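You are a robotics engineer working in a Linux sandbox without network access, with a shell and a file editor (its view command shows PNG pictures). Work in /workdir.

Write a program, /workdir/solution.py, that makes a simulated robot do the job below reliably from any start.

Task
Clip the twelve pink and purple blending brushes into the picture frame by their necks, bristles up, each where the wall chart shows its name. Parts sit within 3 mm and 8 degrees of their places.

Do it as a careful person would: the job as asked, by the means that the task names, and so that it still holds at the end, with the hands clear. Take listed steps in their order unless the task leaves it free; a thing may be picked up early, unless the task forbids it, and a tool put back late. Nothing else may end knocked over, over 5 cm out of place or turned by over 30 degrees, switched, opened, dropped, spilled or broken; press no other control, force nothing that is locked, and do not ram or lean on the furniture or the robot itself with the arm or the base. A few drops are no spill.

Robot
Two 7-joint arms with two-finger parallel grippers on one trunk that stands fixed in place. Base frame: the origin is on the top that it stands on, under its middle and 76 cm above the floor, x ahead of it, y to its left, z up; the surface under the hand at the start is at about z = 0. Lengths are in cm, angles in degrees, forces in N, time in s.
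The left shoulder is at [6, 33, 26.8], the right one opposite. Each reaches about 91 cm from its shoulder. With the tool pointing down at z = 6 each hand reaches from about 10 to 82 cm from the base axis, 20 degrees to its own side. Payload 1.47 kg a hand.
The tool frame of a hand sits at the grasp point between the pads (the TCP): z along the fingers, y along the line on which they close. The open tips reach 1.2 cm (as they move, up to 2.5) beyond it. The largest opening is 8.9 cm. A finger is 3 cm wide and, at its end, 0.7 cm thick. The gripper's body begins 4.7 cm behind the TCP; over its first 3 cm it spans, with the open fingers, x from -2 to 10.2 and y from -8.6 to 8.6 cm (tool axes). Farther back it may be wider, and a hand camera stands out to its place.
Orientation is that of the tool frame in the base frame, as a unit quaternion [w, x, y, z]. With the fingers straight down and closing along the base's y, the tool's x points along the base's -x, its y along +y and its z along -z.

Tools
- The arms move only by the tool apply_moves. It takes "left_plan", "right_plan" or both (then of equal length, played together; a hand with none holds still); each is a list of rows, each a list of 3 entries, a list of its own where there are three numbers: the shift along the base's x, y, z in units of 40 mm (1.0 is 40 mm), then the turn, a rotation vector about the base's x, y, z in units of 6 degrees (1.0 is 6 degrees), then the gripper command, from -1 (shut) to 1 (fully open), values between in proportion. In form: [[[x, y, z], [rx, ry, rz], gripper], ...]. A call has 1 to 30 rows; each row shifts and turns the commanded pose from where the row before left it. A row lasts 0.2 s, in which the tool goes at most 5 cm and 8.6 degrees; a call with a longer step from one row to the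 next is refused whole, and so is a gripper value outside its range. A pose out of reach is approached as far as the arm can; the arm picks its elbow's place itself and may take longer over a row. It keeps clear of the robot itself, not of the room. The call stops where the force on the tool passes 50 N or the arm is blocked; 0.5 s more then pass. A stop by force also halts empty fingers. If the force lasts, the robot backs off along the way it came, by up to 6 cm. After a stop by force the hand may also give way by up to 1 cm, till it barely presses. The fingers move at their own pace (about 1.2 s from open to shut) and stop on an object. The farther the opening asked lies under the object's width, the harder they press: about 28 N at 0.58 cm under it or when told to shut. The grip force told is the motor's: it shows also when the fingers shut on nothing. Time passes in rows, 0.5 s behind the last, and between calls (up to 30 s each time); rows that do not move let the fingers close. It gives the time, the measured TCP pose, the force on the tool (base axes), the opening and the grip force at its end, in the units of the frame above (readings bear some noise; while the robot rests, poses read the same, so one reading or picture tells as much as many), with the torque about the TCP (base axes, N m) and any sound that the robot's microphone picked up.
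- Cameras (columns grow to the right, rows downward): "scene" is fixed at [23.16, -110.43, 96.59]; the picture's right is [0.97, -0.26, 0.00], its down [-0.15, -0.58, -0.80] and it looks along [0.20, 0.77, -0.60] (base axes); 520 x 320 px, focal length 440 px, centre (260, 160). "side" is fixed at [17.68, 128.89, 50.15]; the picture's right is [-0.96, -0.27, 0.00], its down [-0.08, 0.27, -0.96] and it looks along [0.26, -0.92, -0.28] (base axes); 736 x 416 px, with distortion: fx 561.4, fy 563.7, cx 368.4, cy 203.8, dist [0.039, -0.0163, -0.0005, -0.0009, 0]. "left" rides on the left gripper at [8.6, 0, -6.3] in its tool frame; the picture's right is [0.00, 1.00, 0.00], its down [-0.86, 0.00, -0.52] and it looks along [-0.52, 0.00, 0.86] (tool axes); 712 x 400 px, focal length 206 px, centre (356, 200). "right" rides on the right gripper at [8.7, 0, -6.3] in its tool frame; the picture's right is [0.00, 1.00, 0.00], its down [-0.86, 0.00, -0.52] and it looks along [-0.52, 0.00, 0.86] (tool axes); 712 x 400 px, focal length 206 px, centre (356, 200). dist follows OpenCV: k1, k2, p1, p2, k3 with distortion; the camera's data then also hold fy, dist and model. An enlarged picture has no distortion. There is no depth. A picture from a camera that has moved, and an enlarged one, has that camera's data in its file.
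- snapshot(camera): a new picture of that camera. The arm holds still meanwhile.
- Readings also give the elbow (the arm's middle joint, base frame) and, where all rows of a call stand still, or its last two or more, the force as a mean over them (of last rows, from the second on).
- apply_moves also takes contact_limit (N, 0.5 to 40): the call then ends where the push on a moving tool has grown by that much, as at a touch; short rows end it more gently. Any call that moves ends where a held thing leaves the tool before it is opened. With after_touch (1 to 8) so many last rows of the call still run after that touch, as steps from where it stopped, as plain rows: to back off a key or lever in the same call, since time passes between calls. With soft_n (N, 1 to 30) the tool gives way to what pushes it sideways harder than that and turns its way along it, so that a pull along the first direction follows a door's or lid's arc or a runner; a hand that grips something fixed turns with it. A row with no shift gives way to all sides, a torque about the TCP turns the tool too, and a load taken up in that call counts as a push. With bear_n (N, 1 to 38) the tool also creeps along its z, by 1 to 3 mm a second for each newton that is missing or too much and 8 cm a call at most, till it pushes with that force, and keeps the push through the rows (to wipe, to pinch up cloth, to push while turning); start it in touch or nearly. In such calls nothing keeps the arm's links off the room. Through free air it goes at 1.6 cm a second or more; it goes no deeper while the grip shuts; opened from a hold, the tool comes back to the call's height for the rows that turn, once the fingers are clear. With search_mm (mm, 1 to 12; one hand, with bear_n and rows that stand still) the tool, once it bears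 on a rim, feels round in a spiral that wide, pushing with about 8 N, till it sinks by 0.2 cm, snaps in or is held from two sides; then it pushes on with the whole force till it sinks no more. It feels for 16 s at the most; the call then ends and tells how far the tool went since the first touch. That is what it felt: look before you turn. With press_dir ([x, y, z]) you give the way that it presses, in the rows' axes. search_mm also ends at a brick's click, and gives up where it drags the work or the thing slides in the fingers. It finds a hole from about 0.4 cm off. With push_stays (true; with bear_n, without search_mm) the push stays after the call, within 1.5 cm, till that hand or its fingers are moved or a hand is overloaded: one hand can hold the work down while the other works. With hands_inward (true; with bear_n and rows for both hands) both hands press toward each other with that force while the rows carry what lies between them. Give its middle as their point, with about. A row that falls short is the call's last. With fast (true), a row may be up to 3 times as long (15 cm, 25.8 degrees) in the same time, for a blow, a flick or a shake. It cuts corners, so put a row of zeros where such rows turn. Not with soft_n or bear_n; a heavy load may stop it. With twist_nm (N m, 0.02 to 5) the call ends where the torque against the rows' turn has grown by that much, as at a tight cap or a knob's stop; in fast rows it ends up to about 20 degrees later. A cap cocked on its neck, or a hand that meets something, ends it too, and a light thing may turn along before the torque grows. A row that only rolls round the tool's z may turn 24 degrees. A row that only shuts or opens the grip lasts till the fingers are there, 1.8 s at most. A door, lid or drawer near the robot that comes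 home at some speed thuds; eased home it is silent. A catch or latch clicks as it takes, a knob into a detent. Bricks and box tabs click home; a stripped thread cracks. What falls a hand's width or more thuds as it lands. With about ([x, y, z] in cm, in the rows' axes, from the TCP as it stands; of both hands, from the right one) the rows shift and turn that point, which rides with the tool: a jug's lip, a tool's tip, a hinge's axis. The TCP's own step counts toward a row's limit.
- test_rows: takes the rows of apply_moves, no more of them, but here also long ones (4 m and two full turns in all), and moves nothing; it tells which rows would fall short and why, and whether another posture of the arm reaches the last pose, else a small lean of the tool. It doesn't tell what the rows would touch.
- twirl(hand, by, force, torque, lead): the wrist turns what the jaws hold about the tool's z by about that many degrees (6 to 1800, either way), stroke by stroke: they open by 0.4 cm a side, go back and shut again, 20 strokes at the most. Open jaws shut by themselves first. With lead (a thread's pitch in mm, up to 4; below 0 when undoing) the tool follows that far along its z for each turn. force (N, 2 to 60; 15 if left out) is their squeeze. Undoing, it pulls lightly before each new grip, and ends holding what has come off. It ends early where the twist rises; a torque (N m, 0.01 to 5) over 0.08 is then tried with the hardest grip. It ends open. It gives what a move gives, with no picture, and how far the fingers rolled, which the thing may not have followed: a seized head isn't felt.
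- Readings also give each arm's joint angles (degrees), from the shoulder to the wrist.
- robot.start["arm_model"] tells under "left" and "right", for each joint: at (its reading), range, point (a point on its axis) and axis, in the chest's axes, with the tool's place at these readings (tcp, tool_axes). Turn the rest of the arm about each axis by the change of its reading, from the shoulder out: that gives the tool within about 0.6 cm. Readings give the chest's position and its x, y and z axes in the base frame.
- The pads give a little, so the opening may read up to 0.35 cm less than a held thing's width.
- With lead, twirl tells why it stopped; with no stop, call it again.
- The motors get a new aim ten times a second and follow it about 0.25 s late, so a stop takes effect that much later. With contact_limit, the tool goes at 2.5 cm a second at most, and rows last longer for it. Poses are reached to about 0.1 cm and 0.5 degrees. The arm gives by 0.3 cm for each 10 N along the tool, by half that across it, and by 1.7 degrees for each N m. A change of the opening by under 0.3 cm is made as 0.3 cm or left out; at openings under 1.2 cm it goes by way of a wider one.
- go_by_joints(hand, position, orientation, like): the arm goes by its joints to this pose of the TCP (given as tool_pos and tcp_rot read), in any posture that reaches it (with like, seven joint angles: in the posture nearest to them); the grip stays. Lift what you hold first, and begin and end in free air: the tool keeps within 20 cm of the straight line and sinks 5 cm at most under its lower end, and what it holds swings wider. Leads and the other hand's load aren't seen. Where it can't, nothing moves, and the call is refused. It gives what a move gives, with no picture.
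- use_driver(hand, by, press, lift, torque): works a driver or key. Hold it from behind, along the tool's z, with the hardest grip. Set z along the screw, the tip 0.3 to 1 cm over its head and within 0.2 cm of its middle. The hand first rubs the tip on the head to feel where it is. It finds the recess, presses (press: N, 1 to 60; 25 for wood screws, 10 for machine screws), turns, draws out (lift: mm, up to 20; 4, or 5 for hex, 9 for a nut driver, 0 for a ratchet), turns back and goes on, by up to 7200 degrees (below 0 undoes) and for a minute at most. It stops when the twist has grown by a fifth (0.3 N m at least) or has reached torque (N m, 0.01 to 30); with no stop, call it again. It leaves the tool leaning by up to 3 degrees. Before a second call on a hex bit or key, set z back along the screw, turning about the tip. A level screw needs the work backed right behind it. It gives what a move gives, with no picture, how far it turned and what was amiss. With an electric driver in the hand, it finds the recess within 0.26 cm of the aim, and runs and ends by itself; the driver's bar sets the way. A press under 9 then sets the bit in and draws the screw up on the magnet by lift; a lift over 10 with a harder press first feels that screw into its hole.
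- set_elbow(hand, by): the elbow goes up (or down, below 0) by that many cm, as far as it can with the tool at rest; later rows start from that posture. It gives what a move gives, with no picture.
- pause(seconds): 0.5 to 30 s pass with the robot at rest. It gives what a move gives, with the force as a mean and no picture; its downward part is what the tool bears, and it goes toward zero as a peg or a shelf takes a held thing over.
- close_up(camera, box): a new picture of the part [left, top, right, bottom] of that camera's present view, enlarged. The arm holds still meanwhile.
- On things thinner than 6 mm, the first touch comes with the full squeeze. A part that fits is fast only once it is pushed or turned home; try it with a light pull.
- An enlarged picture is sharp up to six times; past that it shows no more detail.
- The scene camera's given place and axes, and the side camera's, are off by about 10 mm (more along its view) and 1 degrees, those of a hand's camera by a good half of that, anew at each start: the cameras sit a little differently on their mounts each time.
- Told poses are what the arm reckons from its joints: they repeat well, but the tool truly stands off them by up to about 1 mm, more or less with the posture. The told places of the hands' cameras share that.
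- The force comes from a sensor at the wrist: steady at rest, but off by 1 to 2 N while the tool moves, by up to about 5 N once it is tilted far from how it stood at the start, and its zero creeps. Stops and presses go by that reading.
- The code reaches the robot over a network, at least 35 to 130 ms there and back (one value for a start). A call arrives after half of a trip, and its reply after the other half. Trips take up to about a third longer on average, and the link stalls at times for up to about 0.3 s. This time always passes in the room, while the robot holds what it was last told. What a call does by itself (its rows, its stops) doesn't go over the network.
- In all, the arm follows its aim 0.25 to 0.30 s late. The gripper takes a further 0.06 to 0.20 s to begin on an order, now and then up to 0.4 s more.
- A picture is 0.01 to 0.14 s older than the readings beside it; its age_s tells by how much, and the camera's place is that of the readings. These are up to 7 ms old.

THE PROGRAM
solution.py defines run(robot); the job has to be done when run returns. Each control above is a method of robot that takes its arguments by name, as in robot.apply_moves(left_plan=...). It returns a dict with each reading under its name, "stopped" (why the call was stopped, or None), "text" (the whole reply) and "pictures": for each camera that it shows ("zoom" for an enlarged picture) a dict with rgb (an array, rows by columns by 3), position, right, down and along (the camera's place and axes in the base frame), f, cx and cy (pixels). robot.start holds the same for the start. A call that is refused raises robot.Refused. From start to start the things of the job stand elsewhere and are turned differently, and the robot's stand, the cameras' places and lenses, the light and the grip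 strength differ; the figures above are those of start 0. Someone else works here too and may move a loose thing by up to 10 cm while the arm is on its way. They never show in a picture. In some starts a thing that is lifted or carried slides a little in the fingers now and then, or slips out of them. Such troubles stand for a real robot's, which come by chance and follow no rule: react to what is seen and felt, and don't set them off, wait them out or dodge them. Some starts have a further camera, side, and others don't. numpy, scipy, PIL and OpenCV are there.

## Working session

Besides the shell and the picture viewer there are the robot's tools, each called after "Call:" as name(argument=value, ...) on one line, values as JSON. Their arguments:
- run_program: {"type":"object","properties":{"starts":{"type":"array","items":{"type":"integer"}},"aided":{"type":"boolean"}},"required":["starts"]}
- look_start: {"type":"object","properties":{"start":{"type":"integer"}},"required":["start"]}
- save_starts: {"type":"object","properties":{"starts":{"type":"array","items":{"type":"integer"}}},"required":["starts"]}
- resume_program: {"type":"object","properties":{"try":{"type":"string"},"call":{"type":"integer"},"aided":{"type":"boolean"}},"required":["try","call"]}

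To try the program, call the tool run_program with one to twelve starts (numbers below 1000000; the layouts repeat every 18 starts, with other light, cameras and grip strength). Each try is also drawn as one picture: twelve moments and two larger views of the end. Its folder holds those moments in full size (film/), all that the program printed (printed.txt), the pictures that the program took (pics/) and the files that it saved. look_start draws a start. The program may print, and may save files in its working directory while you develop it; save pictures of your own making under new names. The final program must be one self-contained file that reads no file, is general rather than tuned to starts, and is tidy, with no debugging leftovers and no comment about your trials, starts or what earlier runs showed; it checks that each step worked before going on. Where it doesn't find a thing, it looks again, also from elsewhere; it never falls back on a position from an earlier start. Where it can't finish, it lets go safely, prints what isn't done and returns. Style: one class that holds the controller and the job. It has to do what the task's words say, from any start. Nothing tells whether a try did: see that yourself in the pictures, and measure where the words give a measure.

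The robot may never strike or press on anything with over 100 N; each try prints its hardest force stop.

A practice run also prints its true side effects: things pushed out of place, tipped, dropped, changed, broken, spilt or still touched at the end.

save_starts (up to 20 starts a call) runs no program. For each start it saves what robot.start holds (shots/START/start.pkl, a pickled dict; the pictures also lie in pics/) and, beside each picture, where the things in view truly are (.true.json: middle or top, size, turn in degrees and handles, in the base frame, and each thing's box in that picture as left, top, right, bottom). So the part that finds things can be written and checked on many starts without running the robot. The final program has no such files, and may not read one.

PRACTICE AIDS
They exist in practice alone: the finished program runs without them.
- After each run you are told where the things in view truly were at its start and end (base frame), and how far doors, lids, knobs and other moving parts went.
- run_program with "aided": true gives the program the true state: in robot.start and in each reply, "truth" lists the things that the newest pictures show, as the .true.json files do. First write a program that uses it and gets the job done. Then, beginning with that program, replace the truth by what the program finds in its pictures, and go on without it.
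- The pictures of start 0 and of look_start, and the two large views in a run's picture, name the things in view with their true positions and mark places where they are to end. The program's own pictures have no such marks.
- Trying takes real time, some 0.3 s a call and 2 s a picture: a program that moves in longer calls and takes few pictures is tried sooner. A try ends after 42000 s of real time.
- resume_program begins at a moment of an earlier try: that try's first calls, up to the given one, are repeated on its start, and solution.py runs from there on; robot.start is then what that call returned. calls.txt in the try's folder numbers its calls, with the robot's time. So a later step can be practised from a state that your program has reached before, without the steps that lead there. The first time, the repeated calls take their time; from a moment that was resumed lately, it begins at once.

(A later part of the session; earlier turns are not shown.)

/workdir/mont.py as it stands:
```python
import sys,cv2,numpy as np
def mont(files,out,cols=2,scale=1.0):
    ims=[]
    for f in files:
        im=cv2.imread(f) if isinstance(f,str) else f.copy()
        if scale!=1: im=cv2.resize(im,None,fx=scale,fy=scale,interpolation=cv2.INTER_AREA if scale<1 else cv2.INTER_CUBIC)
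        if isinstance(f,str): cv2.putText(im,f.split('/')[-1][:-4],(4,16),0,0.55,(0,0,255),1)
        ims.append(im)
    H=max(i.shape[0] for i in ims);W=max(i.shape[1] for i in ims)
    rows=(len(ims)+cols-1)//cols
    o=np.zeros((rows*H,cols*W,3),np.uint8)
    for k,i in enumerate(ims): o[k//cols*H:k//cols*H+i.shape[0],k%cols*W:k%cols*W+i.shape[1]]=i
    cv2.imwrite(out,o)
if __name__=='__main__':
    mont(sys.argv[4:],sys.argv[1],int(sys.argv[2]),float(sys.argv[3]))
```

```bash
cd /workdir && cat t47.py && cat src/dev_tail.py && ls runs | tail -20 && ls runs/043* | head -30
```

```text
from dv import *
O='first second third fourth fifth sixth'.split()
A=[]
for p in sorted(glob.glob('runs/0[34]*/dev.pkl')):
    run=p.split('/')[1]
    if run<'035' or run[:3] in('037','038') or run in('036_start162','039_start162'): continue
    s=D(run); T={}; B=[]
    last=[d for d in s.V if d['tag'].startswith('sight')][-12:]
    for d in last:
        for t in d['truth'] or []:
            if 'tongue' in t['name'] and 'loose' not in t['name']:
                w=t['name'].split(); T[O.index(w[0])+6*(w[1]=='lower')]=np.array(t['centre'])
            if t['name']=='blending brush': B.append([*t['centre'],t['yaw']])
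    B=np.array(B)
    for k,c in T.items():
        N=B[:,:2]+NECK*np.c_[np.cos(np.radians(B[:,3])),np.sin(np.radians(B[:,3]))]
        dist=np.linalg.norm(N-c[:2],axis=1); j=np.flatnonzero(dist<dist.min()+0.3)[-1]
        A.append((k,*(N[j]-c[:2]),*(B[j,:2]+[NECK,0]-c[:2]),B[j,3]-s.clips[k][3]-s.frame[3],int(run[-3:])))
A=np.array(A); print(len(A)); print('mean',A[:,1:6].mean(0),'sd',A[:,1:6].std(0))
for k in range(12):
    a=A[A[:,0]==k]
    if len(a): print(k,len(a),a[:,1:6].mean(0),a[:,1:6].std(0))
e=A[:,1:3]-A[:,1:3].mean(0); r=np.linalg.norm(e,axis=1); print(np.percentile(r,[50,90,99,100])); print(A[np.argsort(-r)[:8]])


import pickle, time, traceback, sys, os
np.set_printoptions(suppress=True, precision=2, linewidth=220)
T0 = time.time(); cv2.setNumThreads(1)
LOG = open('log.txt', 'w')
def log(*a):
    print(*a, file=LOG, flush=True)

class Dev(BrushRack):
    def __init__(s, robot):
        super().__init__(robot); s.views = []; s.true = None; s.n = 0
    def call(s, name, **kw):
        s.n += 1; q0 = s.now.get(kw.get('hand', 'left') + '_joint angles')
        r = super().call(name, **kw) if not s.carried else s.call2(name, kw)
        if r.get('truth') is not None: s.true = r['truth']
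        if r['stopped'] and ('as much as was asked' not in str(r['stopped']) or kw.get('contact_limit', 0) > 5): log('   STOP', s.now['clock'], name, str(r['stopped'])[:260])
        if name == 'go_by_joints': log('   BY JOINTS', kw['hand'], np.round(kw['position'], 1), np.round(s.now[kw['hand'] + '_joint angles']))
        if name == 'set_elbow': log('   ELBOW', s.now['clock'], kw['hand'], np.round(q0), np.round(s.now[kw['hand'] + '_joint angles']))
        for k in r:
            if 'sound' in k and r[k]: log('   SOUND', s.now['clock'], r[k])
        return r
    def call2(s, name, kw):
        try: return super().call(name, **kw)
        except RuntimeError:
            log('   SLIP', s.now['clock'], s.now['stopped'], s.pose('left'), s.pose('right')); raise
    def view_of(s, hand, picture):
        v = super().view_of(hand, picture)
        f = sys._getframe(2); v.tag = f.f_code.co_name + '<' + f.f_back.f_code.co_name
        v.hand = hand; v.truth = s.true; v.clock = s.now['clock']; v.k = len(s.views); v.joints = s.now[hand + '_joint angles']
        v.carried = None if s.carried is None else {k: np.copy(x) for k, x in vars(s.carried).items() if isinstance(x, np.ndarray)}
        v.frame = np.copy(s.frame)
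        s.views.append(v)
        if len(s.views) > 12: s.views[-12].edges = None
        if s.free is not None:
            for o in s.views[:-12]:
                if o.rgb.ndim == 3: o.rgb = cv2.imencode('.png', o.rgb)[1]
        return v
    def reaches(s, hand, *poses):
        t = s.robot.test_rows(**{hand + '_plan': s.rows(hand, poses, 25, 45)})['text']
        if 'fall short' in t and sys._getframe(1).f_code.co_name != 'choose_grasp': log('   SHORT', sys._getframe(1).f_code.co_name, hand, s.pose(hand).round(), poses[-1].round(), t[:200].replace('\n', ' '))
        return 'fall short' not in t
    def move(s, hand, *poses, **o):
        r = super().move(hand, *poses, **o)
        if not r and not s.now['stopped'] and sys._getframe(2).f_code.co_name != 'release_frame': log('   MISS', sys._getframe(1).f_code.co_name, hand, poses[-1].round(1), s.pose(hand).round(1), np.round(s.now[hand + '_joint angles']), s.now['text'][:150].replace('\n', ' '))
        return r
    def tb(s):
        return np.array([(*t['centre'], t['yaw'], t['tilt']) for t in s.true or [] if t['name'] == 'blending brush']).reshape(-1, 5)
    def dump(s):
        out = []
        for v in s.views:
            d = dict(vars(v)); d['edges'] = None; d['rgb'] = cv2.imencode('.png', v.rgb)[1] if v.rgb.ndim == 3 else v.rgb; out.append(d)
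        plain = lambda L: [vars(b) for b in L]
        pickle.dump(dict(views=out, mount=s.mount, names=s.names, frame=s.frame, clips=s.clips, free=s.free,
                         brushes=plain(s.brushes)), open('dev.pkl', 'wb'))

    def sight(s, hand, index, brush):
        f0 = s.frame.copy()
        q = super().sight(hand, index, brush)
        log('      sight', s.neck_error(index, brush.pose), 'frame+', (s.frame - f0)[:2], 'held', brush.held, 'op', s.now[hand + '_opening'], 'F', s.now[hand + '_force'], 'Fh', s.now[OTHER[hand] + '_force'], 'q', np.round(s.q, 2))
        s.err(brush.pose); return q
    def hangs(s, hand):
        r = super().hangs(hand); t = s.tb()
        tilt = t[np.linalg.norm(t[:, :3] - s.carried.pose[:3], axis=1).argmin(), 4] if len(t) else 0
        if r or tilt > abs(s.carried.pose[5]) + 3: log('      HANGS', r, f'v{len(s.views) - 1}', 'held', s.carried.held, 'true tilt', tilt)
        return r
    def find_row(s, hand, *a):
        m = s.mount[hand].copy(); n = len(s.views); r = super().find_row(hand, *a)
        log('   ROW', hand, 'mount+', s.mount[hand][:3] - m[:3], 'views', len(s.views) - n); return r
    def find_clip(s, hand, view, pose):
        n = len(s.views); r = super().find_clip(hand, view, pose); s.q = [r[1], 0]
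        if len(s.views) > n: log('      TIGHT', hand, f'v{n}', [(np.round(p[:2] - pose[:2], 2), round(float(q), 2)) for p, q in (s.clip_near(view, pose), s.clip_near(s.views[-1], pose))])
        return r
    def advance(s, index, brush):
        if getattr(s, 'troubles', 0) >= getattr(s, 'patience', 25): raise KeyError('too many troubles')
        try: super().advance(index, brush)
        except RuntimeError as e:
            s.troubles = getattr(s, 'troubles', 0) + 1; log(f"  {s.now['clock']:.0f}s v{len(s.views)-1} TROUBLE {e}"); raise
    def fill(s, index):
        r = super().fill(index)
        log(f"{s.now['clock']:.0f}s [{time.time() - T0:.0f}] v{len(s.views) - 1} FILL {index} {index in s.clipped} frame", s.frame)
        return r
    def let_go(s, hand):
        log('      let go', hand, s.carried.pose, np.round(s.now[hand + '_joint angles'])); super().let_go(hand)
    def note_hold(s, hand, brush, grasp):
        super().note_hold(hand, brush, grasp)
        if brush.tumbled: log('      hold', hand, grasp, 'held', brush.held, 'op', s.now[hand + '_opening'])
    def examine(s, place, points, height, radius):
        r = super().examine(place, points, height, radius)
        log(f"    {s.now['clock']:.0f}s v{len(s.views)-1} examine", place[:2], radius, [(b.pose.round(1).tolist(), round(float(b.quality), 2)) for b in r if radius < 5 or not s.lies_flat(b.pose) and b.quality > 0.4])
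        if radius < 5:
            for b in r: s.err(b.pose, 'exam')
        return r
    def fit(s, *a):
        r = super().fit(*a); s.q = [getattr(s, 'q', [0])[0], r[1]]; return r
    def push_in(s, hand, index, lower=0.0):
        log('      push', round(lower, 2), 'F', s.now[hand + '_force']); return super().push_in(hand, index, lower)
    def feel_neck(s, hand, index):
        h = s.carried.held.copy()
        try: super().feel_neck(hand, index)
        finally:
            if s.carried: log('      tip', (s.carried.held - h)[4].round(2), 'F', s.now[hand + '_force'], 'tool', s.pose(hand), 'q', np.round(s.now[hand + '_joint angles']))
    def err(s, pose, tag=''):
        t = s.tb()
        if len(t):
            c = to_base(pose, [0, 0, 0.62]); k = np.linalg.norm(t[:, :3] - c, axis=1).argmin()
            log('         true', tag, t[k], 'seen-true', np.r_[c - t[k, :3], wrap(pose[3] - t[k, 3])])
    def take(s, hand, brush, *g):
        try: super().take(hand, brush, *g)
        except RuntimeError: log('      failed take', hand, g, brush.pose, s.pose(hand)); raise
        log(f"   {s.now['clock']:.0f}s v{len(s.views)-1} take", hand, brush.pose, brush.grasp, 'op', s.now[hand + '_opening'], 'q', np.round(s.q[1], 2)); s.err(brush.pose, 'take')

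def traced(name):
    f = getattr(BrushRack, name)
    def g(s, *a, **k):
        def short(x):
            if isinstance(x, SimpleNamespace): return f'v{x.k}' if hasattr(x, 'k') else 'B' + str(getattr(x, 'pose', ''))
            if isinstance(x, (list, tuple)): return '[' + ','.join(short(y) for y in x[:7]) + ']'
            if isinstance(x, np.ndarray) and x.size > 20: return 'A'
            if isinstance(x, (float, np.floating)): return f'{x:.2f}'
            return str(x)
        s.depth = getattr(s, 'depth', 0) + 1
        try: r = getattr(super(Dev, s), name)(*a, **k)
        except Exception as e:
            log(' ' * s.depth + f"{s.now['clock']:.0f}s v{len(s.views) - 1} {name} FAILED {e}"); raise
        finally: s.depth -= 1
        log(' ' * s.depth + f"{s.now['clock']:.0f}s [{time.time() - T0:.0f}] v{len(s.views) - 1} {name}({', '.join(short(x) for x in a)}) -> {short(r)}")
        return r
    setattr(Dev, name, g)
for n in TRACE: traced(n)

def run(robot):
    d = Dev(robot); t = time.time()
    try:
        d.run()
    except Exception:
        traceback.print_exc(file=sys.stdout); log(traceback.format_exc())
    finally:
        log('mount', d.mount, 'frame', d.frame)
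        if d.clips: log('clips', np.array([compose(d.frame, c) for c in d.clips])[:, [0, 1, 3]].ravel())
        for b in d.brushes: log('loose', b.pose, round(b.quality, 2), None if b.reading is None else (int(b.reading.argmax()), np.sort(b.reading)[-2:]))
        print('real', round(time.time() - t), 'clock', d.now['clock'], 'views', len(d.views), 'calls', d.n)
        d.dump()
036_start159
036_start160
036_start161
036_start162
036_start163
037_start162
038_start162
039_start162
039_start163
039_start164
039_start165
042_start162
042_start166
042_start167
042_start168
043_start169
043_start170
043_start171
043_start172
043_start173
runs/043_start169:
calls.txt
film
film.png
pics
printed.txt
solution.py

runs/043_start170:
calls.txt
film
film.png
pics
printed.txt
solution.py

runs/043_start171:
calls.txt
film
film.png
pics
printed.txt
solution.py

runs/043_start172:
calls.txt
film
film.png
pics
printed.txt
```

```bash
cd /workdir && sed -n 420,800p solution.py
```

```text
        camera = SimpleNamespace(position=to_base(tool, DOWN @ CAMERA_PLACE), axes=turn(tool[3:]) @ DOWN @ CAMERA_AXES,
                                 f=206, centre=PICTURE / 2)
        pixels = self.project(self.correct(camera, self.mount[hand]), points)
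        low = np.clip(pixels.min(0) - 3, 0, PICTURE - 40)
        high = np.clip(pixels.max(0) + 3, low + 40, PICTURE)
        box = [int(value) for value in np.r_[low, high]]
        return self.view_of(hand, self.call('close_up', camera=hand, box=box)['pictures']['zoom'])

    @staticmethod
    def project(view, points):
        local = (points - view.position) @ view.axes
        return view.centre + view.f * local[..., :2] / np.maximum(local[..., 2:], 0.01)

    @staticmethod
    def pick(image, pixels, border=cv2.BORDER_REPLICATE):
        pixels = pixels.astype(np.float32)
        return cv2.remap(image, pixels[..., 0], pixels[..., 1], cv2.INTER_LINEAR, borderMode=border)

    def sample(self, view, points):
        """The colours that a view shows at a two-dimensional array of points."""
        return self.pick(view.rgb.astype(np.float32), self.project(view, points))

    def visible(self, view, points, margin=0.0):
        """Which points lie within the picture and not behind the gripper."""
        pixels = self.project(view, points)
        inside = ((pixels > 2) & (pixels < np.array(view.rgb.shape[1::-1]) - 3)).all(-1)
        eye = to_local(view.tool, view.position)
        ray = to_local(view.tool, points) - eye
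        ahead = np.maximum(ray[..., 0], 1e-3)
        near = (-1.5 - eye[0]) / ahead
        height, across = eye[2] + near * ray[..., 2], np.abs(eye[1] + near * ray[..., 1])
        tip = np.interp(view.opening, [2.5, 5, WIDE_OPEN], [FINGER_TIP, 2.25, 1.2]) + margin
        far = np.minimum(np.minimum((1.5 - eye[0]) / ahead, (eye[2] + tip) / np.maximum(-ray[..., 2], 1e-3)), 1)
        between = np.abs(eye[1] + far * ray[..., 1]) < view.opening / 2 - margin
        beside = across > view.opening / 2 + 1.3 + 1.2 * (height + tip) + margin
        return inside & ((near > 1) | (height < -tip) | ((between | beside) & (height < 3.2)))

    @staticmethod
    def tints(image, blur):
        """Logarithms of the colours, with hue weighed above brightness so that shadows count for little."""
        logs = np.log(cv2.GaussianBlur(image.astype(np.float32), (0, 0), blur) + 12)
        grey = logs.mean(-1, keepdims=True)
        return 0.58 * grey + 1.6 * (logs - grey)

    def edge_field(self, image, blur, faint):
        """Thin edges as complex numbers of up to unit size, whose angle is twice that of their normal."""
        tints = self.tints(image, blur)
        field = (((cv2.Sobel(tints, -1, 1, 0) + 1j * cv2.Sobel(tints, -1, 0, 1)) / 8) ** 2).sum(-1)
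        size, angle = np.abs(field).astype(np.float32), np.angle(field) / 2
        pixels = np.dstack(np.indices(size.shape)[::-1])
        step = np.dstack([np.cos(angle), np.sin(angle)])
        crest = (size >= self.pick(size, pixels + step)) & (size >= self.pick(size, pixels - step))
        field = crest * field / (size + faint ** 2)
        return np.dstack([field.real, field.imag]).astype(np.float32)

    # ---------------------------------------------------------------- camera mounts

    def features(self, view):
        """Keypoints of the table in a view: their places, their rays in the camera's axes, their descriptors."""
        height, scale = view.position[2] - 1, 9
        span = np.arange(-1.5 * height, 1.5 * height, 1 / scale)
        points = grid(view.position[0] + span, view.position[1] + span, 1.0)
        mask = self.visible(view, points, 0.5) & (np.linalg.norm(points - view.position, axis=-1) < 1.9 * height)
        grey = self.sample(view, points).mean(-1).astype(np.uint8)
        sift = cv2.SIFT_create(1200, contrastThreshold=0.02, enable_precise_upscale=True)
        keys, descriptors = sift.detectAndCompute(grey, mask.astype(np.uint8))
        if len(keys) < 2:
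            return None
        places = points[0, 0] + np.array([[key.pt[1], key.pt[0], 0] for key in keys]) / scale
        return places, unit((places - view.position) @ view.axes), descriptors

    def solve_mount(self, views):
        """The shift and turn of the camera that make the rays of matching keypoints meet; None if too few do."""
        features = [self.features(view) for view in views]
        pairs = []
        for i, j in product(range(len(views)), repeat=2):
            if j < i and features[i] and features[j] and np.linalg.norm(views[i].position - views[j].position) > 3:
                (places, rays, a), (others, other_rays, b) = features[i], features[j]
                unlike = (a ** 2).sum(1)[:, None] + (b ** 2).sum(1) - 2 * a @ b.T
                unlike[np.linalg.norm(places[:, None] - others, axis=-1) > 5] = 1e6
                best, (first, second) = unlike.argmin(1), np.sort(unlike, 1)[:, :2].T
                mutual = unlike.argmin(0)[best] == np.arange(len(best))
                pairs += [(i, j, rays[k], other_rays[best[k]])
                          for k in np.flatnonzero(mutual & (first < 0.56 * second) & (first < 260 ** 2))]
        if len(pairs) < 100:
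            return None
        i, j, rays, other_rays = map(np.array, zip(*pairs))
        axes, positions = np.array([view.axes for view in views]), np.array([view.position for view in views])

        def misses(mount):
            turned = axes @ Rotation.from_rotvec(mount[3:], degrees=True).as_matrix()
            places = positions + axes @ mount[:3]
            a, b = np.einsum('nij,nj->ni', turned[i], rays), np.einsum('nij,nj->ni', turned[j], other_rays)
            base = places[j] - places[i]
            spread = np.sqrt((np.cross(a, base) ** 2 + np.cross(b, base) ** 2).sum(1))
            return np.r_[206 * (np.cross(a, b) * base).sum(1) / spread, 0.5 * mount]

        mount = np.zeros(6)
        for pixels in (3, 1, 0.4):
            mount = least_squares(misses, mount, loss='cauchy', f_scale=pixels).x
        return mount if (np.abs(misses(mount)) < 1).sum() > max(100, len(pairs) / 2) else None

    # ---------------------------------------------------------------- finding brushes

    def outline(self, view, pose):
        """Points and normals, in the brush's axes, of the outline that a brush at this pose shows."""
        eye = to_local(pose, view.position)
        facing = ((SURFACE - eye) * NORMALS).sum(1)
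        a, b = EDGES[facing[EDGES[:, 0]] * facing[EDGES[:, 1]] < 0].T
        share = (facing[a] / (facing[a] - facing[b]))[:, None]
        points = SURFACE[a] + share * (SURFACE[b] - SURFACE[a])
        normals = NORMALS[a] + share * (NORMALS[b] - NORMALS[a])
        line = points[:, None] + unit(eye - points)[:, None] * np.arange(-2.4, 2.5, 0.4)[:, None]
        inside = (np.hypot((line[..., 0] - HEAD_MIDDLE) / 1.62, line[..., 1] / 1.04) < 1) & (
            np.abs(line[..., 2] - 0.72) < 0.75)
        keep = np.flatnonzero(~inside.any(1) & self.visible(view, to_base(pose, points), 0.04))
        keep = keep[np.unique(np.round(points[keep] / 0.16), axis=0, return_index=True)[1]]
        return points[keep], normals[keep]

    def edge_support(self, view, poses, points, normals, coarse):
        """For each of these poses, how well each outline point lies on an edge that runs its way."""
        if view.edges is None:
            scale = view.f / np.linalg.norm(poses[0, :3] - view.position)
            field = self.edge_field(view.rgb, max(0.9, 0.04 * scale), 0.3 / max(scale, 10))
            view.edges = [cv2.GaussianBlur(field, (0, 0), blur) * blur * 2.5
                          for blur in (max(0.9, 0.05 * scale), max(1.1, 0.11 * scale))]
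        turns = turn(poses[:, 3:]).transpose(0, 2, 1)
        pixels = self.project(view, points @ turns + poses[:, None, :3])
        found = self.pick(view.edges[coarse], pixels, cv2.BORDER_CONSTANT)
        x, y = np.moveaxis(unit((normals @ turns @ view.axes)[..., :2]), -1, 0)
        return np.clip(found[..., 0] * (x * x - y * y) + found[..., 1] * 2 * x * y, -0.3, 1)

    def scan(self, views, pose, poses, ends=0.0, head=1.0):
        """Of these poses, which are much like `pose`, the one that the views support best, and that support.

        ends is the added weight of edges across the brush, and head the weight of its head.
        """
        score = np.zeros(len(poses))
        for view in views:
            points, normals = self.outline(view, pose)
            if len(points) > 80:
                weights = (1 + ends * np.abs(normals[:, 0])) * np.where(points[:, 0] > 3.5, head, 1)
                score += self.edge_support(view, poses, points, normals, True) @ weights / weights.sum()
        return poses[score.argmax()], score.max()

    def fit(self, views, pose, freedom):
        """Draws a brush's outline onto the edges in the views. Gives the pose and the share of it on edges.

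        freedom tells how far the pose may plausibly move: along, across, up, and in yaw, pitch and roll.
        """
        views = [view for view in views if len(self.outline(view, pose)[0]) > 80]
        tints = [self.tints(view.rgb, max(0.8, 0.025 * view.f / np.linalg.norm(pose[:3] - view.position)))
                 for view in views]
        if not views:
            return pose, 0.0
        moved, steps = np.zeros(6), np.linspace(-1, 1, 21)
        tuft = 0.4 if freedom[5] else 0.01       # tufts differ in size, so they count only for the roll
        for reach in (0.3, 0.22, 0.16, 0.12, 0.12):
            rows, offsets, weights = [], [], []
            for view, image in zip(views, tints):
                points, normals = self.outline(view, pose)
                if len(points) < 20:
                    return pose, 0.0
                line = to_base(pose, points[:, None] + normals[:, None] * (reach * steps)[:, None])
                shades = self.pick(image, self.project(view, line))
                slope = np.gradient(shades, axis=1) * 10 / reach
                strength = np.linalg.norm(slope, axis=-1)
                crest = (strength > np.roll(strength, 1, 1)) & (strength >= np.roll(strength, -1, 1))
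                inner = shades[:, np.maximum(np.arange(len(steps)) - round(0.7 / reach), 0)]
                on_label = (np.ptp(inner, axis=-1) < 0.5) & (inner.mean(-1) < shades.mean(-1).max(1)[:, None] - 0.25)
                unlikely = (on_label | (slope @ [0.5, -1, 0.5] > 0.2 * strength)) & (points[:, :1] < 3.7)
                merit = crest * strength / (strength + 1) * np.exp(-1.5 * steps ** 2) * (np.abs(steps) < 1)
                merit *= np.where(unlikely, 0.1, 1)
                on_tuft = points[:, 0] > np.where(points[:, 2] < 0.3, 5.0, 3.65)
                points, normals = np.array([points, normals]) @ turn([0, 0, pose[5]]).T
                rows.append(np.c_[normals, np.radians(np.cross(points, normals)[:, ::-1])])
                offsets.append(reach * steps[merit.argmax(1)])
                weights.append(np.minimum(merit.max(1), 0.4) * np.where(on_tuft, tuft, 1))
            rows, offsets, weights = np.vstack(rows), np.concatenate(offsets), np.concatenate(weights)
            change, stiffness = np.zeros(6), (0.1 / np.maximum(freedom, 1e-4)) ** 2
            for _ in range(4):
                weighted = rows.T * weights / (1 + ((offsets - rows @ change) / (0.35 * reach)) ** 2)
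                change = np.linalg.solve(weighted @ rows + np.diag(stiffness), weighted @ offsets - stiffness * moved)
            pose, moved = np.r_[to_base(unrolled(pose), change[:3]), pose[3:] + change[3:]], moved + change
        return pose, np.mean([self.quality(view, pose) for view in views])

    def quality(self, view, pose):
        """How well a brush at this pose lies on a view's edges, where its worst parts count most."""
        points, normals = self.outline(view, pose)
        if len(points) < 20:
            return 0.0
        support = self.edge_support(view, pose[None], points, normals, False)[0]
        left = np.cross(to_local(pose, view.position) - points, normals)[:, 0] > 0
        part = np.digitize(points[:, 0], [-6.7, -1, 3.65]) * 2 + (left & (points[:, 0] > -6.7))
        shares = np.array([support[part == k].mean() for k in range(8) if (part == k).sum() > 3])
        return float(np.exp(np.log(np.maximum(shares, 0.03)).mean()) * min(len(shares) / 6, 1))

    def fit_level(self, view, pose, reach=0.9):
        """Refines the place and yaw of a brush that may lie up to `reach` farther along."""
        poses = varied(pose, np.arange(-reach, reach + 0.1, 0.15), np.arange(-0.36, 0.4, 0.12), [0], range(-3, 4), [0])
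        return self.fit([view], self.scan([view], pose, poses, ends=1.5)[0], LEVEL)

    def colour(self, view, pose):
        """The colour of a brush's neck, as logarithms against what lies around it."""
        pose = unrolled(pose)
        neck = self.sample(view, to_base(pose, grid(np.linspace(-0.5, 2, 12), [-0.12, 0, 0.12], 0.0)))
        near = self.sample(view, to_base(pose, grid(np.arange(-12, 12.5), np.arange(-8, 8.5), 0.0))).reshape(-1, 3)
        low, high = np.percentile(near.sum(1), [55, 90])
        white = np.median(near[(near.sum(1) >= low) & (near.sum(1) <= high)], 0)
        return np.log(np.median(neck, (0, 1)) / white + 0.05)

    def handles_in(self, view, middle, radius, widths):
        """Level poses at which a view shows the outline of a coloured handle near `middle`, the clearest first.

        widths gives the handle's half width at each of its sections.
        """
        scale = 5
        span = np.arange(-radius - 8, radius + 8, 0.5 / scale)
        points = grid(middle[0] + span, middle[1] + span, 1.0)
        field = self.edge_field(self.sample(view, points), 1.0, 0.03) * self.visible(view, points, 0.2)[..., None]
        field = cv2.GaussianBlur(field, (0, 0), 1.1)[::2, ::2] * 2.76
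        along = np.r_[np.arange(-7.4, -6.9, 0.1), np.arange(-6.8, 3.5, 0.2)]
        width = np.interp(along, HANDLE[:, 0], widths)
        slope = np.gradient(width, along)
        edge, normals = np.r_[width + 1j * along, -width + 1j * along], np.r_[1 - 1j * slope, -1 - 1j * slope]
        weights = np.where(edge.imag > -0.5, 1.5, 1.0)
        best, heading = np.zeros(field.shape[:2], np.float32), np.zeros(field.shape[:2])
        for yaw in range(0, 360, 3):
            spin = np.exp(-1j * np.radians(yaw))
            cells = np.round(edge * spin * scale) + 8 * scale * (1 + 1j)
            kernel = np.zeros((16 * scale + 1,) * 2, np.complex64)
            np.add.at(kernel, (cells.imag.astype(int), cells.real.astype(int)),
                      (normals * spin / np.abs(normals)) ** 2 * weights / weights.sum())
            score = sum(cv2.filter2D(field[..., k], -1, part, borderType=cv2.BORDER_CONSTANT)
                        for k, part in enumerate((kernel.real, kernel.imag)))
            heading[score > best] = yaw
            best = np.maximum(best, score)
        peaks = np.argwhere((best == cv2.dilate(best, np.ones((5, 5), np.uint8))) & (best > 0.3))
        poses = []
        for i, j in sorted(peaks, key=lambda peak: -best[tuple(peak)])[:120]:
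            place = points[2 * i, 2 * j]
            pose = np.r_[self.on_ray(view, place, self.floor_at(place) + BRUSH_AXIS), heading[i, j], 0, 0]
            colours = (self.colour(view, beside) for beside in varied(pose, [0], [0, -0.4, 0.4], [0], [0], [0]))
            if np.abs(pose[:2] - middle[:2]).max() < radius and any(map(self.is_coloured, colours)):
                poses.append(pose)
        return poses

    @staticmethod
    def on_ray(view, point, height):
        """The point at this height that a view shows in the same place as `point`."""
        return view.position + (point - view.position) * (view.position[2] - height) / (view.position - point)[2]

    def distinct(self, brushes):
        """Of brushes that can't both be there, keeps the one that is seen better."""
        brushes = sorted(brushes, key=lambda brush: -brush.quality)
        return [b for k, b in enumerate(brushes) if not any(self.overlap(b.pose, a.pose) for a in brushes[:k])]

    def brushes_in(self, view, middle, radius):
        """The pink and purple brushes that a view shows lying flat within a square about `middle`."""
        found = []
        known = [np.r_[brush.pose[:2], self.floor_at(brush.pose[:3]) + BRUSH_AXIS, brush.pose[3], 0, 0]
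                 for brush in self.brushes if np.abs(brush.pose[:2] - middle[:2]).max() < radius]
        for pose in self.handles_in(view, middle, radius, HANDLE[:, 1]) + known:
            if not any(brush.quality > 0.5 and self.overlap(pose, brush.pose) for brush in found):
                pose, quality = self.fit_level(view, pose)
                colour = self.colour(view, pose)
                if quality > 0.3 and self.is_coloured(colour):
                    found.append(loose_brush(pose, quality, colour))
        return self.distinct(found)

    def find_height(self, views, view, pose):
        """Of the heights and slopes at which a handle looks like this in one view, the best in all, and its support."""
        ends, poses = to_base(pose, [[-5, 0, 0], [2, 0, 0]]), []
        for heights in product(np.arange(0.5, 4.6, 0.25), repeat=2):
            tail, neck = (self.on_ray(view, end, height) for end, height in zip(ends, heights))
            x, y, z = way = unit(neck - tail)
            poses.append(np.r_[(tail + neck) / 2 + 1.5 * way, np.degrees([np.arctan2(y, x), -np.arcsin(z)]), 45])
        return self.scan(views, np.r_[pose[:5], 45], np.array(poses), head=0.01)

    def tumbled_in(self, views, middle, radius):
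        """The pink and purple brushes that views from several sides show near `middle`, however they lie."""
        rough = [self.find_height(views, view, pose) for view in views
                 for pose in self.handles_in(view, middle, radius, HANDLE[:, 1:3].mean(1))[:30]]
        found = []
        for pose, _ in sorted(rough, key=lambda option: -option[1])[:40]:
            if any(brush.quality > 0.45 and self.overlap(pose, brush.pose) for brush in found):
                continue
            steps = np.array([-1, 0, 1])
            changes = np.arange(-1.2, 1.3, 0.2), 0.15 * steps, 0.25 * steps, 2 * steps, 3 * steps
            rolled = [np.r_[pose[:5], roll] for roll in range(-150, 181, 30)]
            rolled = sorted((self.scan(views, start, varied(start, *changes)) for start in rolled),
                            key=lambda option: -option[1])
            pose, quality = max((self.fit(views, start, FREE) for start, _ in rolled[:4]), key=lambda fit: fit[1])
            colour = np.median([self.colour(view, pose) for view in views], 0)
            if quality > 0.33 and self.is_coloured(colour):
                found.append(loose_brush(np.r_[pose[:3], wrap(pose[3:])], quality, colour, True))
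        return self.distinct(found)

    @staticmethod
    def is_coloured(colour):
        """Tells a brush's neck from the black frame, the labels and shadows."""
        return colour.max() > -0.25 or np.ptp(colour) > 0.4

    @staticmethod
    def overlap(pose, other):
        """Whether two poses would put brushes largely in the same room."""
        x, y, z = to_local(unrolled(other), to_base(pose, corners(np.linspace(-7, 7, 15), [0], [0]))).T
        return (np.hypot(y, z) < np.where(np.abs(x) < 7.45, half_width(x) + 0.45, 0)).mean() > 0.35

    # ---------------------------------------------------------------- chart and labels

    def printed_area(self, view):
        """Points on the rays through the corners of the largest printed area in a view."""
        pixels = np.dstack(np.indices(view.rgb.shape[:2])[::-1])
        rays = np.dstack([(pixels - view.centre) / view.f, np.ones(pixels.shape[:2])]) @ view.axes.T
        points = view.position + 25 * rays
        grey = cv2.GaussianBlur(view.rgb.min(-1).astype(np.float32), (0, 0), 0.8)
        ink = grey < 0.9 * cv2.morphologyEx(grey, cv2.MORPH_CLOSE, np.ones((9, 9), np.uint8))
        ink = (ink & self.visible(view, points, 0.3)).astype(np.uint8)
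        lines = cv2.morphologyEx(ink, cv2.MORPH_OPEN, np.ones((1, 51), np.uint8))
        ink[cv2.dilate(lines, np.ones((5, 25), np.uint8)) > 0] = 0
        for step, size in ((cv2.MORPH_CLOSE, 21), (cv2.MORPH_OPEN, 31)):
            ink = cv2.morphologyEx(ink, step, np.ones((size, size), np.uint8))
        count, _, stats, _ = cv2.connectedComponentsWithStats(ink)
        if count < 2:
            return None
        left, top, width, height, _ = stats[1 + stats[1:, 4].argmax()]
        low, high = np.clip([[left - 10, top - 10], [left + width + 10, top + height + 10]], 0, PICTURE - 1)
        return points[[low[1], high[1]], [low[0], high[0]]]

    @staticmethod
    def chart_cells(view):
        """Upright pictures of the chart's twelve cells in reading order; None unless all of them show."""
        image = np.ascontiguousarray(view.rgb[::-1, ::-1])
        grey = cv2.GaussianBlur(image.mean(-1).astype(np.float32), (0, 0), 0.7)
        shade = grey / np.maximum(cv2.morphologyEx(grey, cv2.MORPH_CLOSE, np.ones((7, 7), np.uint8)), 1)
        for level in (0.9, 0.93, 0.86, 0.95, 0.8):
            _, labels, stats, _ = cv2.connectedComponentsWithStats((shade > level).astype(np.uint8), None, 4)
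            quads = []
            for k in np.flatnonzero((stats[:, 4] > 2500) & (stats[:, 3] > 1.4 * stats[:, 2])):
                hull = cv2.convexHull(np.argwhere(labels == k)[:, ::-1].astype(np.float32))[:, 0]
                quad = hull[(hull @ np.array([[-1, 1, 1, -1], [-1, -1, 1, 1]])).argmax(0)]
                whole = (quad > 1).all() and (quad < PICTURE - 2).all()
                if k and whole and cv2.contourArea(quad) > 0.88 * cv2.contourArea(hull):
                    quads.append(quad)
            areas = np.array([cv2.contourArea(quad) for quad in quads])
            if len(quads) == 12 and areas.min() > 0.5 * areas.max():
                quads.sort(key=lambda quad: quad[:, 1].mean())
                quads = [q for row in (quads[:6], quads[6:]) for q in sorted(row, key=lambda quad: quad[:, 0].mean())]
                flat = np.float32([[3, 3], [157, 3], [157, 357], [3, 357]])
                return [cv2.warpPerspective(image, cv2.getPerspectiveTransform(quad, flat), (160, 360),
                                            flags=cv2.INTER_CUBIC).astype(np.float32) for quad in quads]
        return None

    @staticmethod
    def trimmed(ink):
        """One line of lettering, cut to its letters and scaled to a standard height."""
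        rows = np.flatnonzero(ink.mean(1) > 0.35 * np.percentile(ink.mean(1), 80))
        ink = ink[rows[0]:rows[-1] + 1]
        columns = np.flatnonzero(ink.max(0) > 0.5)
        if len(columns) < 2:
            return np.zeros((LETTER, LETTER), np.float32)
        ink = ink[:, columns[0]:columns[-1] + 1]
        return cv2.resize(ink, (max(round(ink.shape[1] * LETTER / len(ink)), 1), LETTER), interpolation=cv2.INTER_AREA)

    def name_in(self, cell):
        """The name in a cell of the chart, set in one line."""
        white = np.median(np.r_[cell[20:220, 15:40], cell[20:220, 120:145]], (0, 1))
        dark = 1 - (cell / white).max(-1)[238:355, 4:156]
        ink = np.clip(dark / np.percentile(dark, 97), 0, 1)
        bands = np.flatnonzero(np.diff(np.r_[0, (ink[:, 6:-6] > 0.6).sum(1) > 5, 0])).reshape(-1, 2)
        parts = []
        for top, bottom in bands[bands[:, 1] - bands[:, 0] > 10]:
            parts += [self.trimmed(ink[top:bottom]), np.zeros((LETTER, LETTER // 2), np.float32)]
        return np.hstack(parts[:-1]) if parts else None

    def lettering(self, view, pose):
        """The band along a brush's handle that has the most upright strokes, which is its label's lettering."""
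        along, across = np.meshgrid(np.arange(-7.4, 0.4, 0.02), np.arange(0.7, -0.71, -0.02))
        width, thickness, middle = (np.interp(along, HANDLE[:, 0], HANDLE[:, k]) for k in (1, 2, 3))
        height = middle + thickness * np.sqrt(np.maximum(1 - (across / (width + 1e-6)) ** 2, 0))
```

```bash
cd /workdir && python t47.py; cat dv.py | head -40; sed -n 1,60p runs/042_start168/log.txt | cut -c1-220
```

```text
144
mean [0.   0.05 0.   0.03 0.03] sd [0.08 0.08 0.08 0.08 0.65]
0 18 [-0.02  0.09 -0.02 -0.01 -0.68] [0.05 0.08 0.05 0.08 0.45]
5 18 [-0.    0.07 -0.    0.08  0.18] [0.06 0.08 0.06 0.07 0.58]
6 18 [0.02 0.02 0.02 0.03 0.26] [0.09 0.05 0.09 0.06 0.65]
7 18 [-0.02  0.05 -0.02  0.1   0.68] [0.08 0.1  0.08 0.07 0.57]
8 18 [0.02 0.05 0.02 0.02 0.12] [0.09 0.08 0.09 0.09 0.41]
9 18 [-0.03  0.05 -0.03  0.02  0.07] [0.06 0.07 0.06 0.07 0.41]
10 18 [ 0.05  0.04  0.05 -0.03 -0.57] [0.07 0.06 0.07 0.06 0.37]
11 18 [-0.    0.02 -0.    0.06  0.18] [0.06 0.06 0.06 0.07 0.43]
[0.09 0.16 0.31 0.38]
[[  7.     0.23   0.35   0.23   0.3    1.99 149.  ]
 [  8.    -0.27  -0.15  -0.27  -0.2    0.15 154.  ]
 [  0.    -0.07   0.31  -0.07   0.2    0.54 152.  ]
 [  6.     0.23   0.     0.23   0.     0.6  163.  ]
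 [  5.    -0.07   0.25  -0.07   0.2    0.77 162.  ]
 [  6.     0.13  -0.1    0.13  -0.1    0.41 159.  ]
 [ 10.     0.03  -0.15   0.03  -0.2   -0.9  163.  ]
 [  0.    -0.07   0.21  -0.07   0.1   -0.47 167.  ]]
import pickle,sys,time,glob,os,numpy as np,cv2
sys.path.insert(0,'/workdir')
from mont import mont
np.set_printoptions(suppress=True,precision=2,linewidth=200)
exec(compile(''.join(open(f).read() for f in sorted(glob.glob('/workdir/src/[1-9]_*.py'))),'src','exec'))
class D(BrushRack):
    def __init__(s,run):
        super().__init__(SimpleNamespace(start={}))
        P=pickle.load(open(f'/workdir/runs/{run}/dev.pkl','rb')); s.run_name=run
        s.mount,s.frame,s.clips,s.free=P['mount'],P['frame'],P['clips'],P['free']
        s.names=P.get('names'); s.brushes=[SimpleNamespace(**c) for c in P['brushes']]; s.V=P['views']
    def v(s,k):
        v=SimpleNamespace(**s.V[k]); v.rgb=cv2.imdecode(v.rgb,1); return v
    def tagged(s,t): return [s.v(k) for k,v in enumerate(s.V) if t in v['tag']]
    def truth(s,v): return np.array([(*t['centre'],t['yaw'],t['tilt']) for t in v.truth or [] if t['name']=='blending brush']).reshape(-1,5)
    def draw(s,v,poses=(),txt=''):
        im=np.ascontiguousarray(v.rgb[...,::-1])
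        for p in poses:
            for a in s.project(v,to_base(p,s.outline(v,p)[0])): cv2.circle(im,tuple((a*16).astype(int)),10,(0,255,0),-1,shift=4)
        cv2.putText(im,f'{v.k} {v.tag[:24]} {txt}',(4,18),0,0.6,(0,0,255),2); return im
if __name__=='__main__':
    s=D(sys.argv[1]); ims=[]
    for a in sys.argv[4:]:
        if a[0].isdigit():
            r=[int(x) for x in a.split('-')]; ims+=[s.draw(s.v(k)) for k in range(r[0],min(r[-1]+1,len(s.V)))]
        else: ims+=[s.draw(v) for v in s.tagged(a)]
    mont(ims,'/workdir/tmp/m.png',int(sys.argv[2]),float(sys.argv[3]))
   ELBOW 23.4 right [ 45. -69. -34. 181. -47.  58.  51.] [ 43. -67. -32. 181. -45.  56.  50.]
   ELBOW 25.7 right [ 54. -35. -40. 165. -47.  37.  53.] [ 36. -30. -21. 167. -30.  30.  42.]
   ELBOW 44.3 left [ 42. -67. -31. 181. -44.  56.  49.] [ 42. -67. -31. 181. -44.  56.  49.]
   ELBOW 46.7 left [ 53. -34. -39. 165. -46.  37.  53.] [ 34. -30. -18. 167. -27.  30.  40.]
   ROW right mount+ [-0.    0.01 -0.04] views 2
   ROW left mount+ [-0.  0. -0.] views 2
   114s v37 take left [37.44 25.51  0.58 -1.26  0.   -0.  ] (-3.7, 180, 0) op 1.85 q 0.67
         true take [37.4 25.5  1.2 -1.   0. ] seen-true [ 0.04  0.01  0.   -0.26]
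      sight [-0.06 -2.54  2.92 -0.98] frame+ [0.04 0.1 ] held [ -3.75  -0.12  -1.99 179.87  -0.    -0.  ] op 1.85 F [0.0, -0.2, -0.2] Fh [-3.6, -1.4, 19.9] q [0.68 0.61]
         true  [52.7  1.8  5.   2.   0. ] seen-true [-0.    0.12  0.02 -0.53]
      tip 0.5 F [0.0, -0.5, 0.3] tool [  48.92    4.32    4.21 -177.94    0.23   -0.22] q [ 50.  26. -16. 118.  11.  38.  28.]
      sight [-0.02 -1.81  0.08 -0.99] frame+ [-0.    0.02] held [ -3.75  -0.12  -2.02 179.85   0.5   -0.  ] op 1.85 F [0.1, -0.3, 0.0] Fh [-3.8, -1.4, 20.0] q [0.69 0.6 ]
         true  [52.7  2.6  2.2  2.   1. ] seen-true [ 0.01  0.07 -0.03 -0.54]
      push 0.02 F [0.1, -0.3, 0.0]
      sight [-0.09  0.08  0.07 -0.56] frame+ [ 0.   -0.04] held [ -3.75  -0.08  -2.02 179.6    0.51  -0.  ] op 1.85 F [-0.1, 0.0, 0.4] Fh [-3.6, -1.5, 20.0] q [0.46 0.6 ]
         true  [52.6  4.4  2.2  2.   0. ] seen-true [-0.04  0.1  -0.02 -0.11]
      let go left [52.56  4.49  1.56  1.89  0.05 -0.24] [ 49.  26. -16. 118.  11.  37.  28.]
      sight [ 0.01  0.01  0.   -0.35] frame+ [ 0.   -0.02] held [ -3.75  -0.08  -2.02 179.6    0.51  -0.  ] op 2.48 F [0.0, -0.2, 0.1] Fh [-3.7, -1.3, 20.1] q [0.57 0.69]
         true  [52.7  4.3  2.1  2.   0. ] seen-true [-0.04  0.1   0.    0.11]
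134s [160] v43 FILL 0 True frame [45.02 -5.9   0.9  -0.05  0.    0.  ]
   144s v45 take left [37.7  22.06  0.58  7.45  0.    0.  ] (-3.3000000000000003, 180, 0) op 1.88 q 0.7
         true take [37.7 22.   1.2  6.   0. ] seen-true [0.   0.06 0.   1.45]
      sight [-0.03 -2.6   2.99 -1.28] frame+ [-0.02  0.02] held [ -3.35  -0.05  -1.98 178.87   0.14  -0.34] op 1.88 F [0.0, -0.1, -0.1] Fh [-3.6, -1.2, 19.8] q [0.66 0.48]
         true  [52.6 -2.6  5.   0.   0. ] seen-true [ 0.04  0.1   0.09 -0.32]
      tip 0.32 F [-0.2, -0.2, 0.1] tool [  49.3    -0.02    4.18 -178.28    0.12   -0.11] q [ 51.  30. -14. 110.  10.  41.  32.]
      sight [-0.   -1.78  0.1   0.12] frame+ [0.02 0.  ] held [ -3.35  -0.01  -2.   179.13   0.46  -0.33] op 1.88 F [-0.3, -0.2, 0.1] Fh [-3.9, -1.5, 19.8] q [0.65 0.51]
         true  [52.7 -1.8  2.2  1.   1. ] seen-true [-0.02  0.04 -0.01  0.08]
      push 0.04 F [-0.3, -0.2, 0.1]
      sight [ 0.02 -0.01  0.04 -0.4 ] frame+ [-0.02 -0.02] held [ -3.35  -0.01  -2.   179.18   0.46  -0.33] op 1.88 F [-0.2, -0.2, -0.3] Fh [-4.0, -1.4, 19.9] q [0.46 0.49]
         true  [52.7  0.   2.1  1.   0. ] seen-true [-0.05  0.03  0.06 -0.45]
      let go left [52.65  0.02  1.54  0.55  0.35 -0.33] [ 50.  30. -14. 111.  10.  40.  32.]
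      sight [ 0.01 -0.03  0.   -0.33] frame+ [0.02 0.02] held [ -3.35  -0.01  -2.   179.18   0.46  -0.33] op 2.64 F [-0.1, -0.3, -0.1] Fh [-3.8, -1.4, 19.7] q [0.55 0.62]
         true  [52.7 -0.1  2.1  1.   0. ] seen-true [-0.04  0.12  0.   -0.37]
164s [223] v51 FILL 1 True frame [45.02 -5.88  0.9  -0.05  0.    0.  ]
   175s v53 take left [ 36.55  17.62   0.58 -10.67  -0.     0.  ] (-3.7, 180, 0) op 1.85 q 0.69
         true take [ 36.6  17.6   1.2 -11.    0. ] seen-true [-0.05  0.02 -0.    0.33]
      sight [ 0.02 -2.56  3.06 -0.92] frame+ [-0.   -0.02] held [ -3.79  -0.03  -2.12 179.15  -0.02  -0.11] op 1.85 F [-0.5, 0.0, -0.2] Fh [-3.8, -1.6, 20.1] q [0.71 0.6 ]
         true  [52.8 -6.9  5.1 -1.   0. ] seen-true [-0.05  0.03  0.06  0.03]
      tip 0.09 F [-0.6, -0.2, 0.7] tool [  49.03   -4.4     4.29 -179.08    0.12   -0.11] q [ 55.  34. -16. 104.  13.  44.  34.]
      sight [ 0.02 -1.84  0.03  0.25] frame+ [0. 0.] held [ -3.79  -0.08  -2.13 179.29   0.07  -0.11] op 1.85 F [-0.2, -0.3, -0.2] Fh [-4.0, -1.3, 20.0] q [0.7  0.63]
         true  [52.8 -6.3  2.1  0.   0. ] seen-true [-0.05  0.09  0.02  0.21]
      push 0.07 F [-0.2, -0.3, -0.2]
      TIGHT left v59 [(array([0., 0.]), 0.41), (array([-0.02,  0.  ]), 0.55)]
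      sight [ 0.06  0.01  0.01 -0.37] frame+ [-0.02  0.  ] held [ -3.79  -0.03  -2.13 179.13   0.07  -0.11] op 1.85 F [-0.2, -0.2, -0.3] Fh [-4.0, -1.3, 20.0] q [0.55 0.58]
         true  [52.8 -4.4  2.1  0.   0. ] seen-true [-0.03  0.08  0.02 -0.41]
      let go left [52.77 -4.33  1.5  -0.41  0.18 -0.46] [ 54.  34. -15. 104.  13.  43.  33.]
      sight [ 0.03 -0.06  0.   -0.36] frame+ [ 0.02 -0.02] held [ -3.79  -0.03  -2.13 179.13   0.07  -0.11] op 2.51 F [-0.3, 0.0, -0.1] Fh [-3.9, -1.6, 20.1] q [0.54 0.64]
         true  [52.8 -4.5  2.1  0.   0. ] seen-true [-0.04  0.08  0.   -0.41]
195s [304] v60 FILL 2 True frame [45.02 -5.92  0.9  -0.05  0.    0.  ]
   228s v63 take left [ 21.82  23.43   0.58 -58.67  -0.    -0.  ] (1.0, 180, 0) op 1.09 q 0.82
         true take [ 21.9  23.3   1.2 -60.    0. ] seen-true [-0.08  0.13  0.    1.33]
   ELBOW 230.8 left [ 84. -87. -64. 175. -64.  89.  21.] [ 36. -52.  -6. 181.  -6.  51. -22.]
      let go left [36.08 23.97  0.58 -0.11 -0.2   0.13] [ 19.  -1.  -2. 159.  -1.  22.  17.]
   250s v66 take left [36.09 24.05  0.58 -1.03 -0.   -0.  ] (-3.7, 180, 0) op 1.85 q 0.78
         true take [36.1 24.   1.2 -2.   0. ] seen-true [-0.01  0.05  0.    0.97]
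      sight [ 0.1  -2.56  3.03 -0.62] frame+ [0.04 0.08] held [ -3.74  -0.1   -2.07 179.26  -0.11   0.23] op 1.85 F [-0.4, -0.1, 0.0] Fh [-3.4, -1.3, 19.8] q [0.68 0.61]
         true  [37.4  0.9  5.1  0.   0. ] seen-true [ 0.01  0.11  0.03 -0.62]
      tip 0.0 F [-0.4, 0.2, 0.5] tool [  33.62    3.54    4.24 -178.97   -0.12    0.11] q [ 29.   8.  17. 143.  -5.  29.  51.]
      sight [ 0.   -1.81 -0.01 -0.13] frame+ [0. 0.] held [ -3.74  -0.1   -2.07 179.3   -0.11   0.23] op 1.85 F [-0.3, 0.1, 0.1] Fh [-3.7, -1.3, 20.1] q [0.72 0.66]
         true  [37.4  1.6  2.1  0.   0. ] seen-true [-0.09  0.14 -0.01 -0.13]
```

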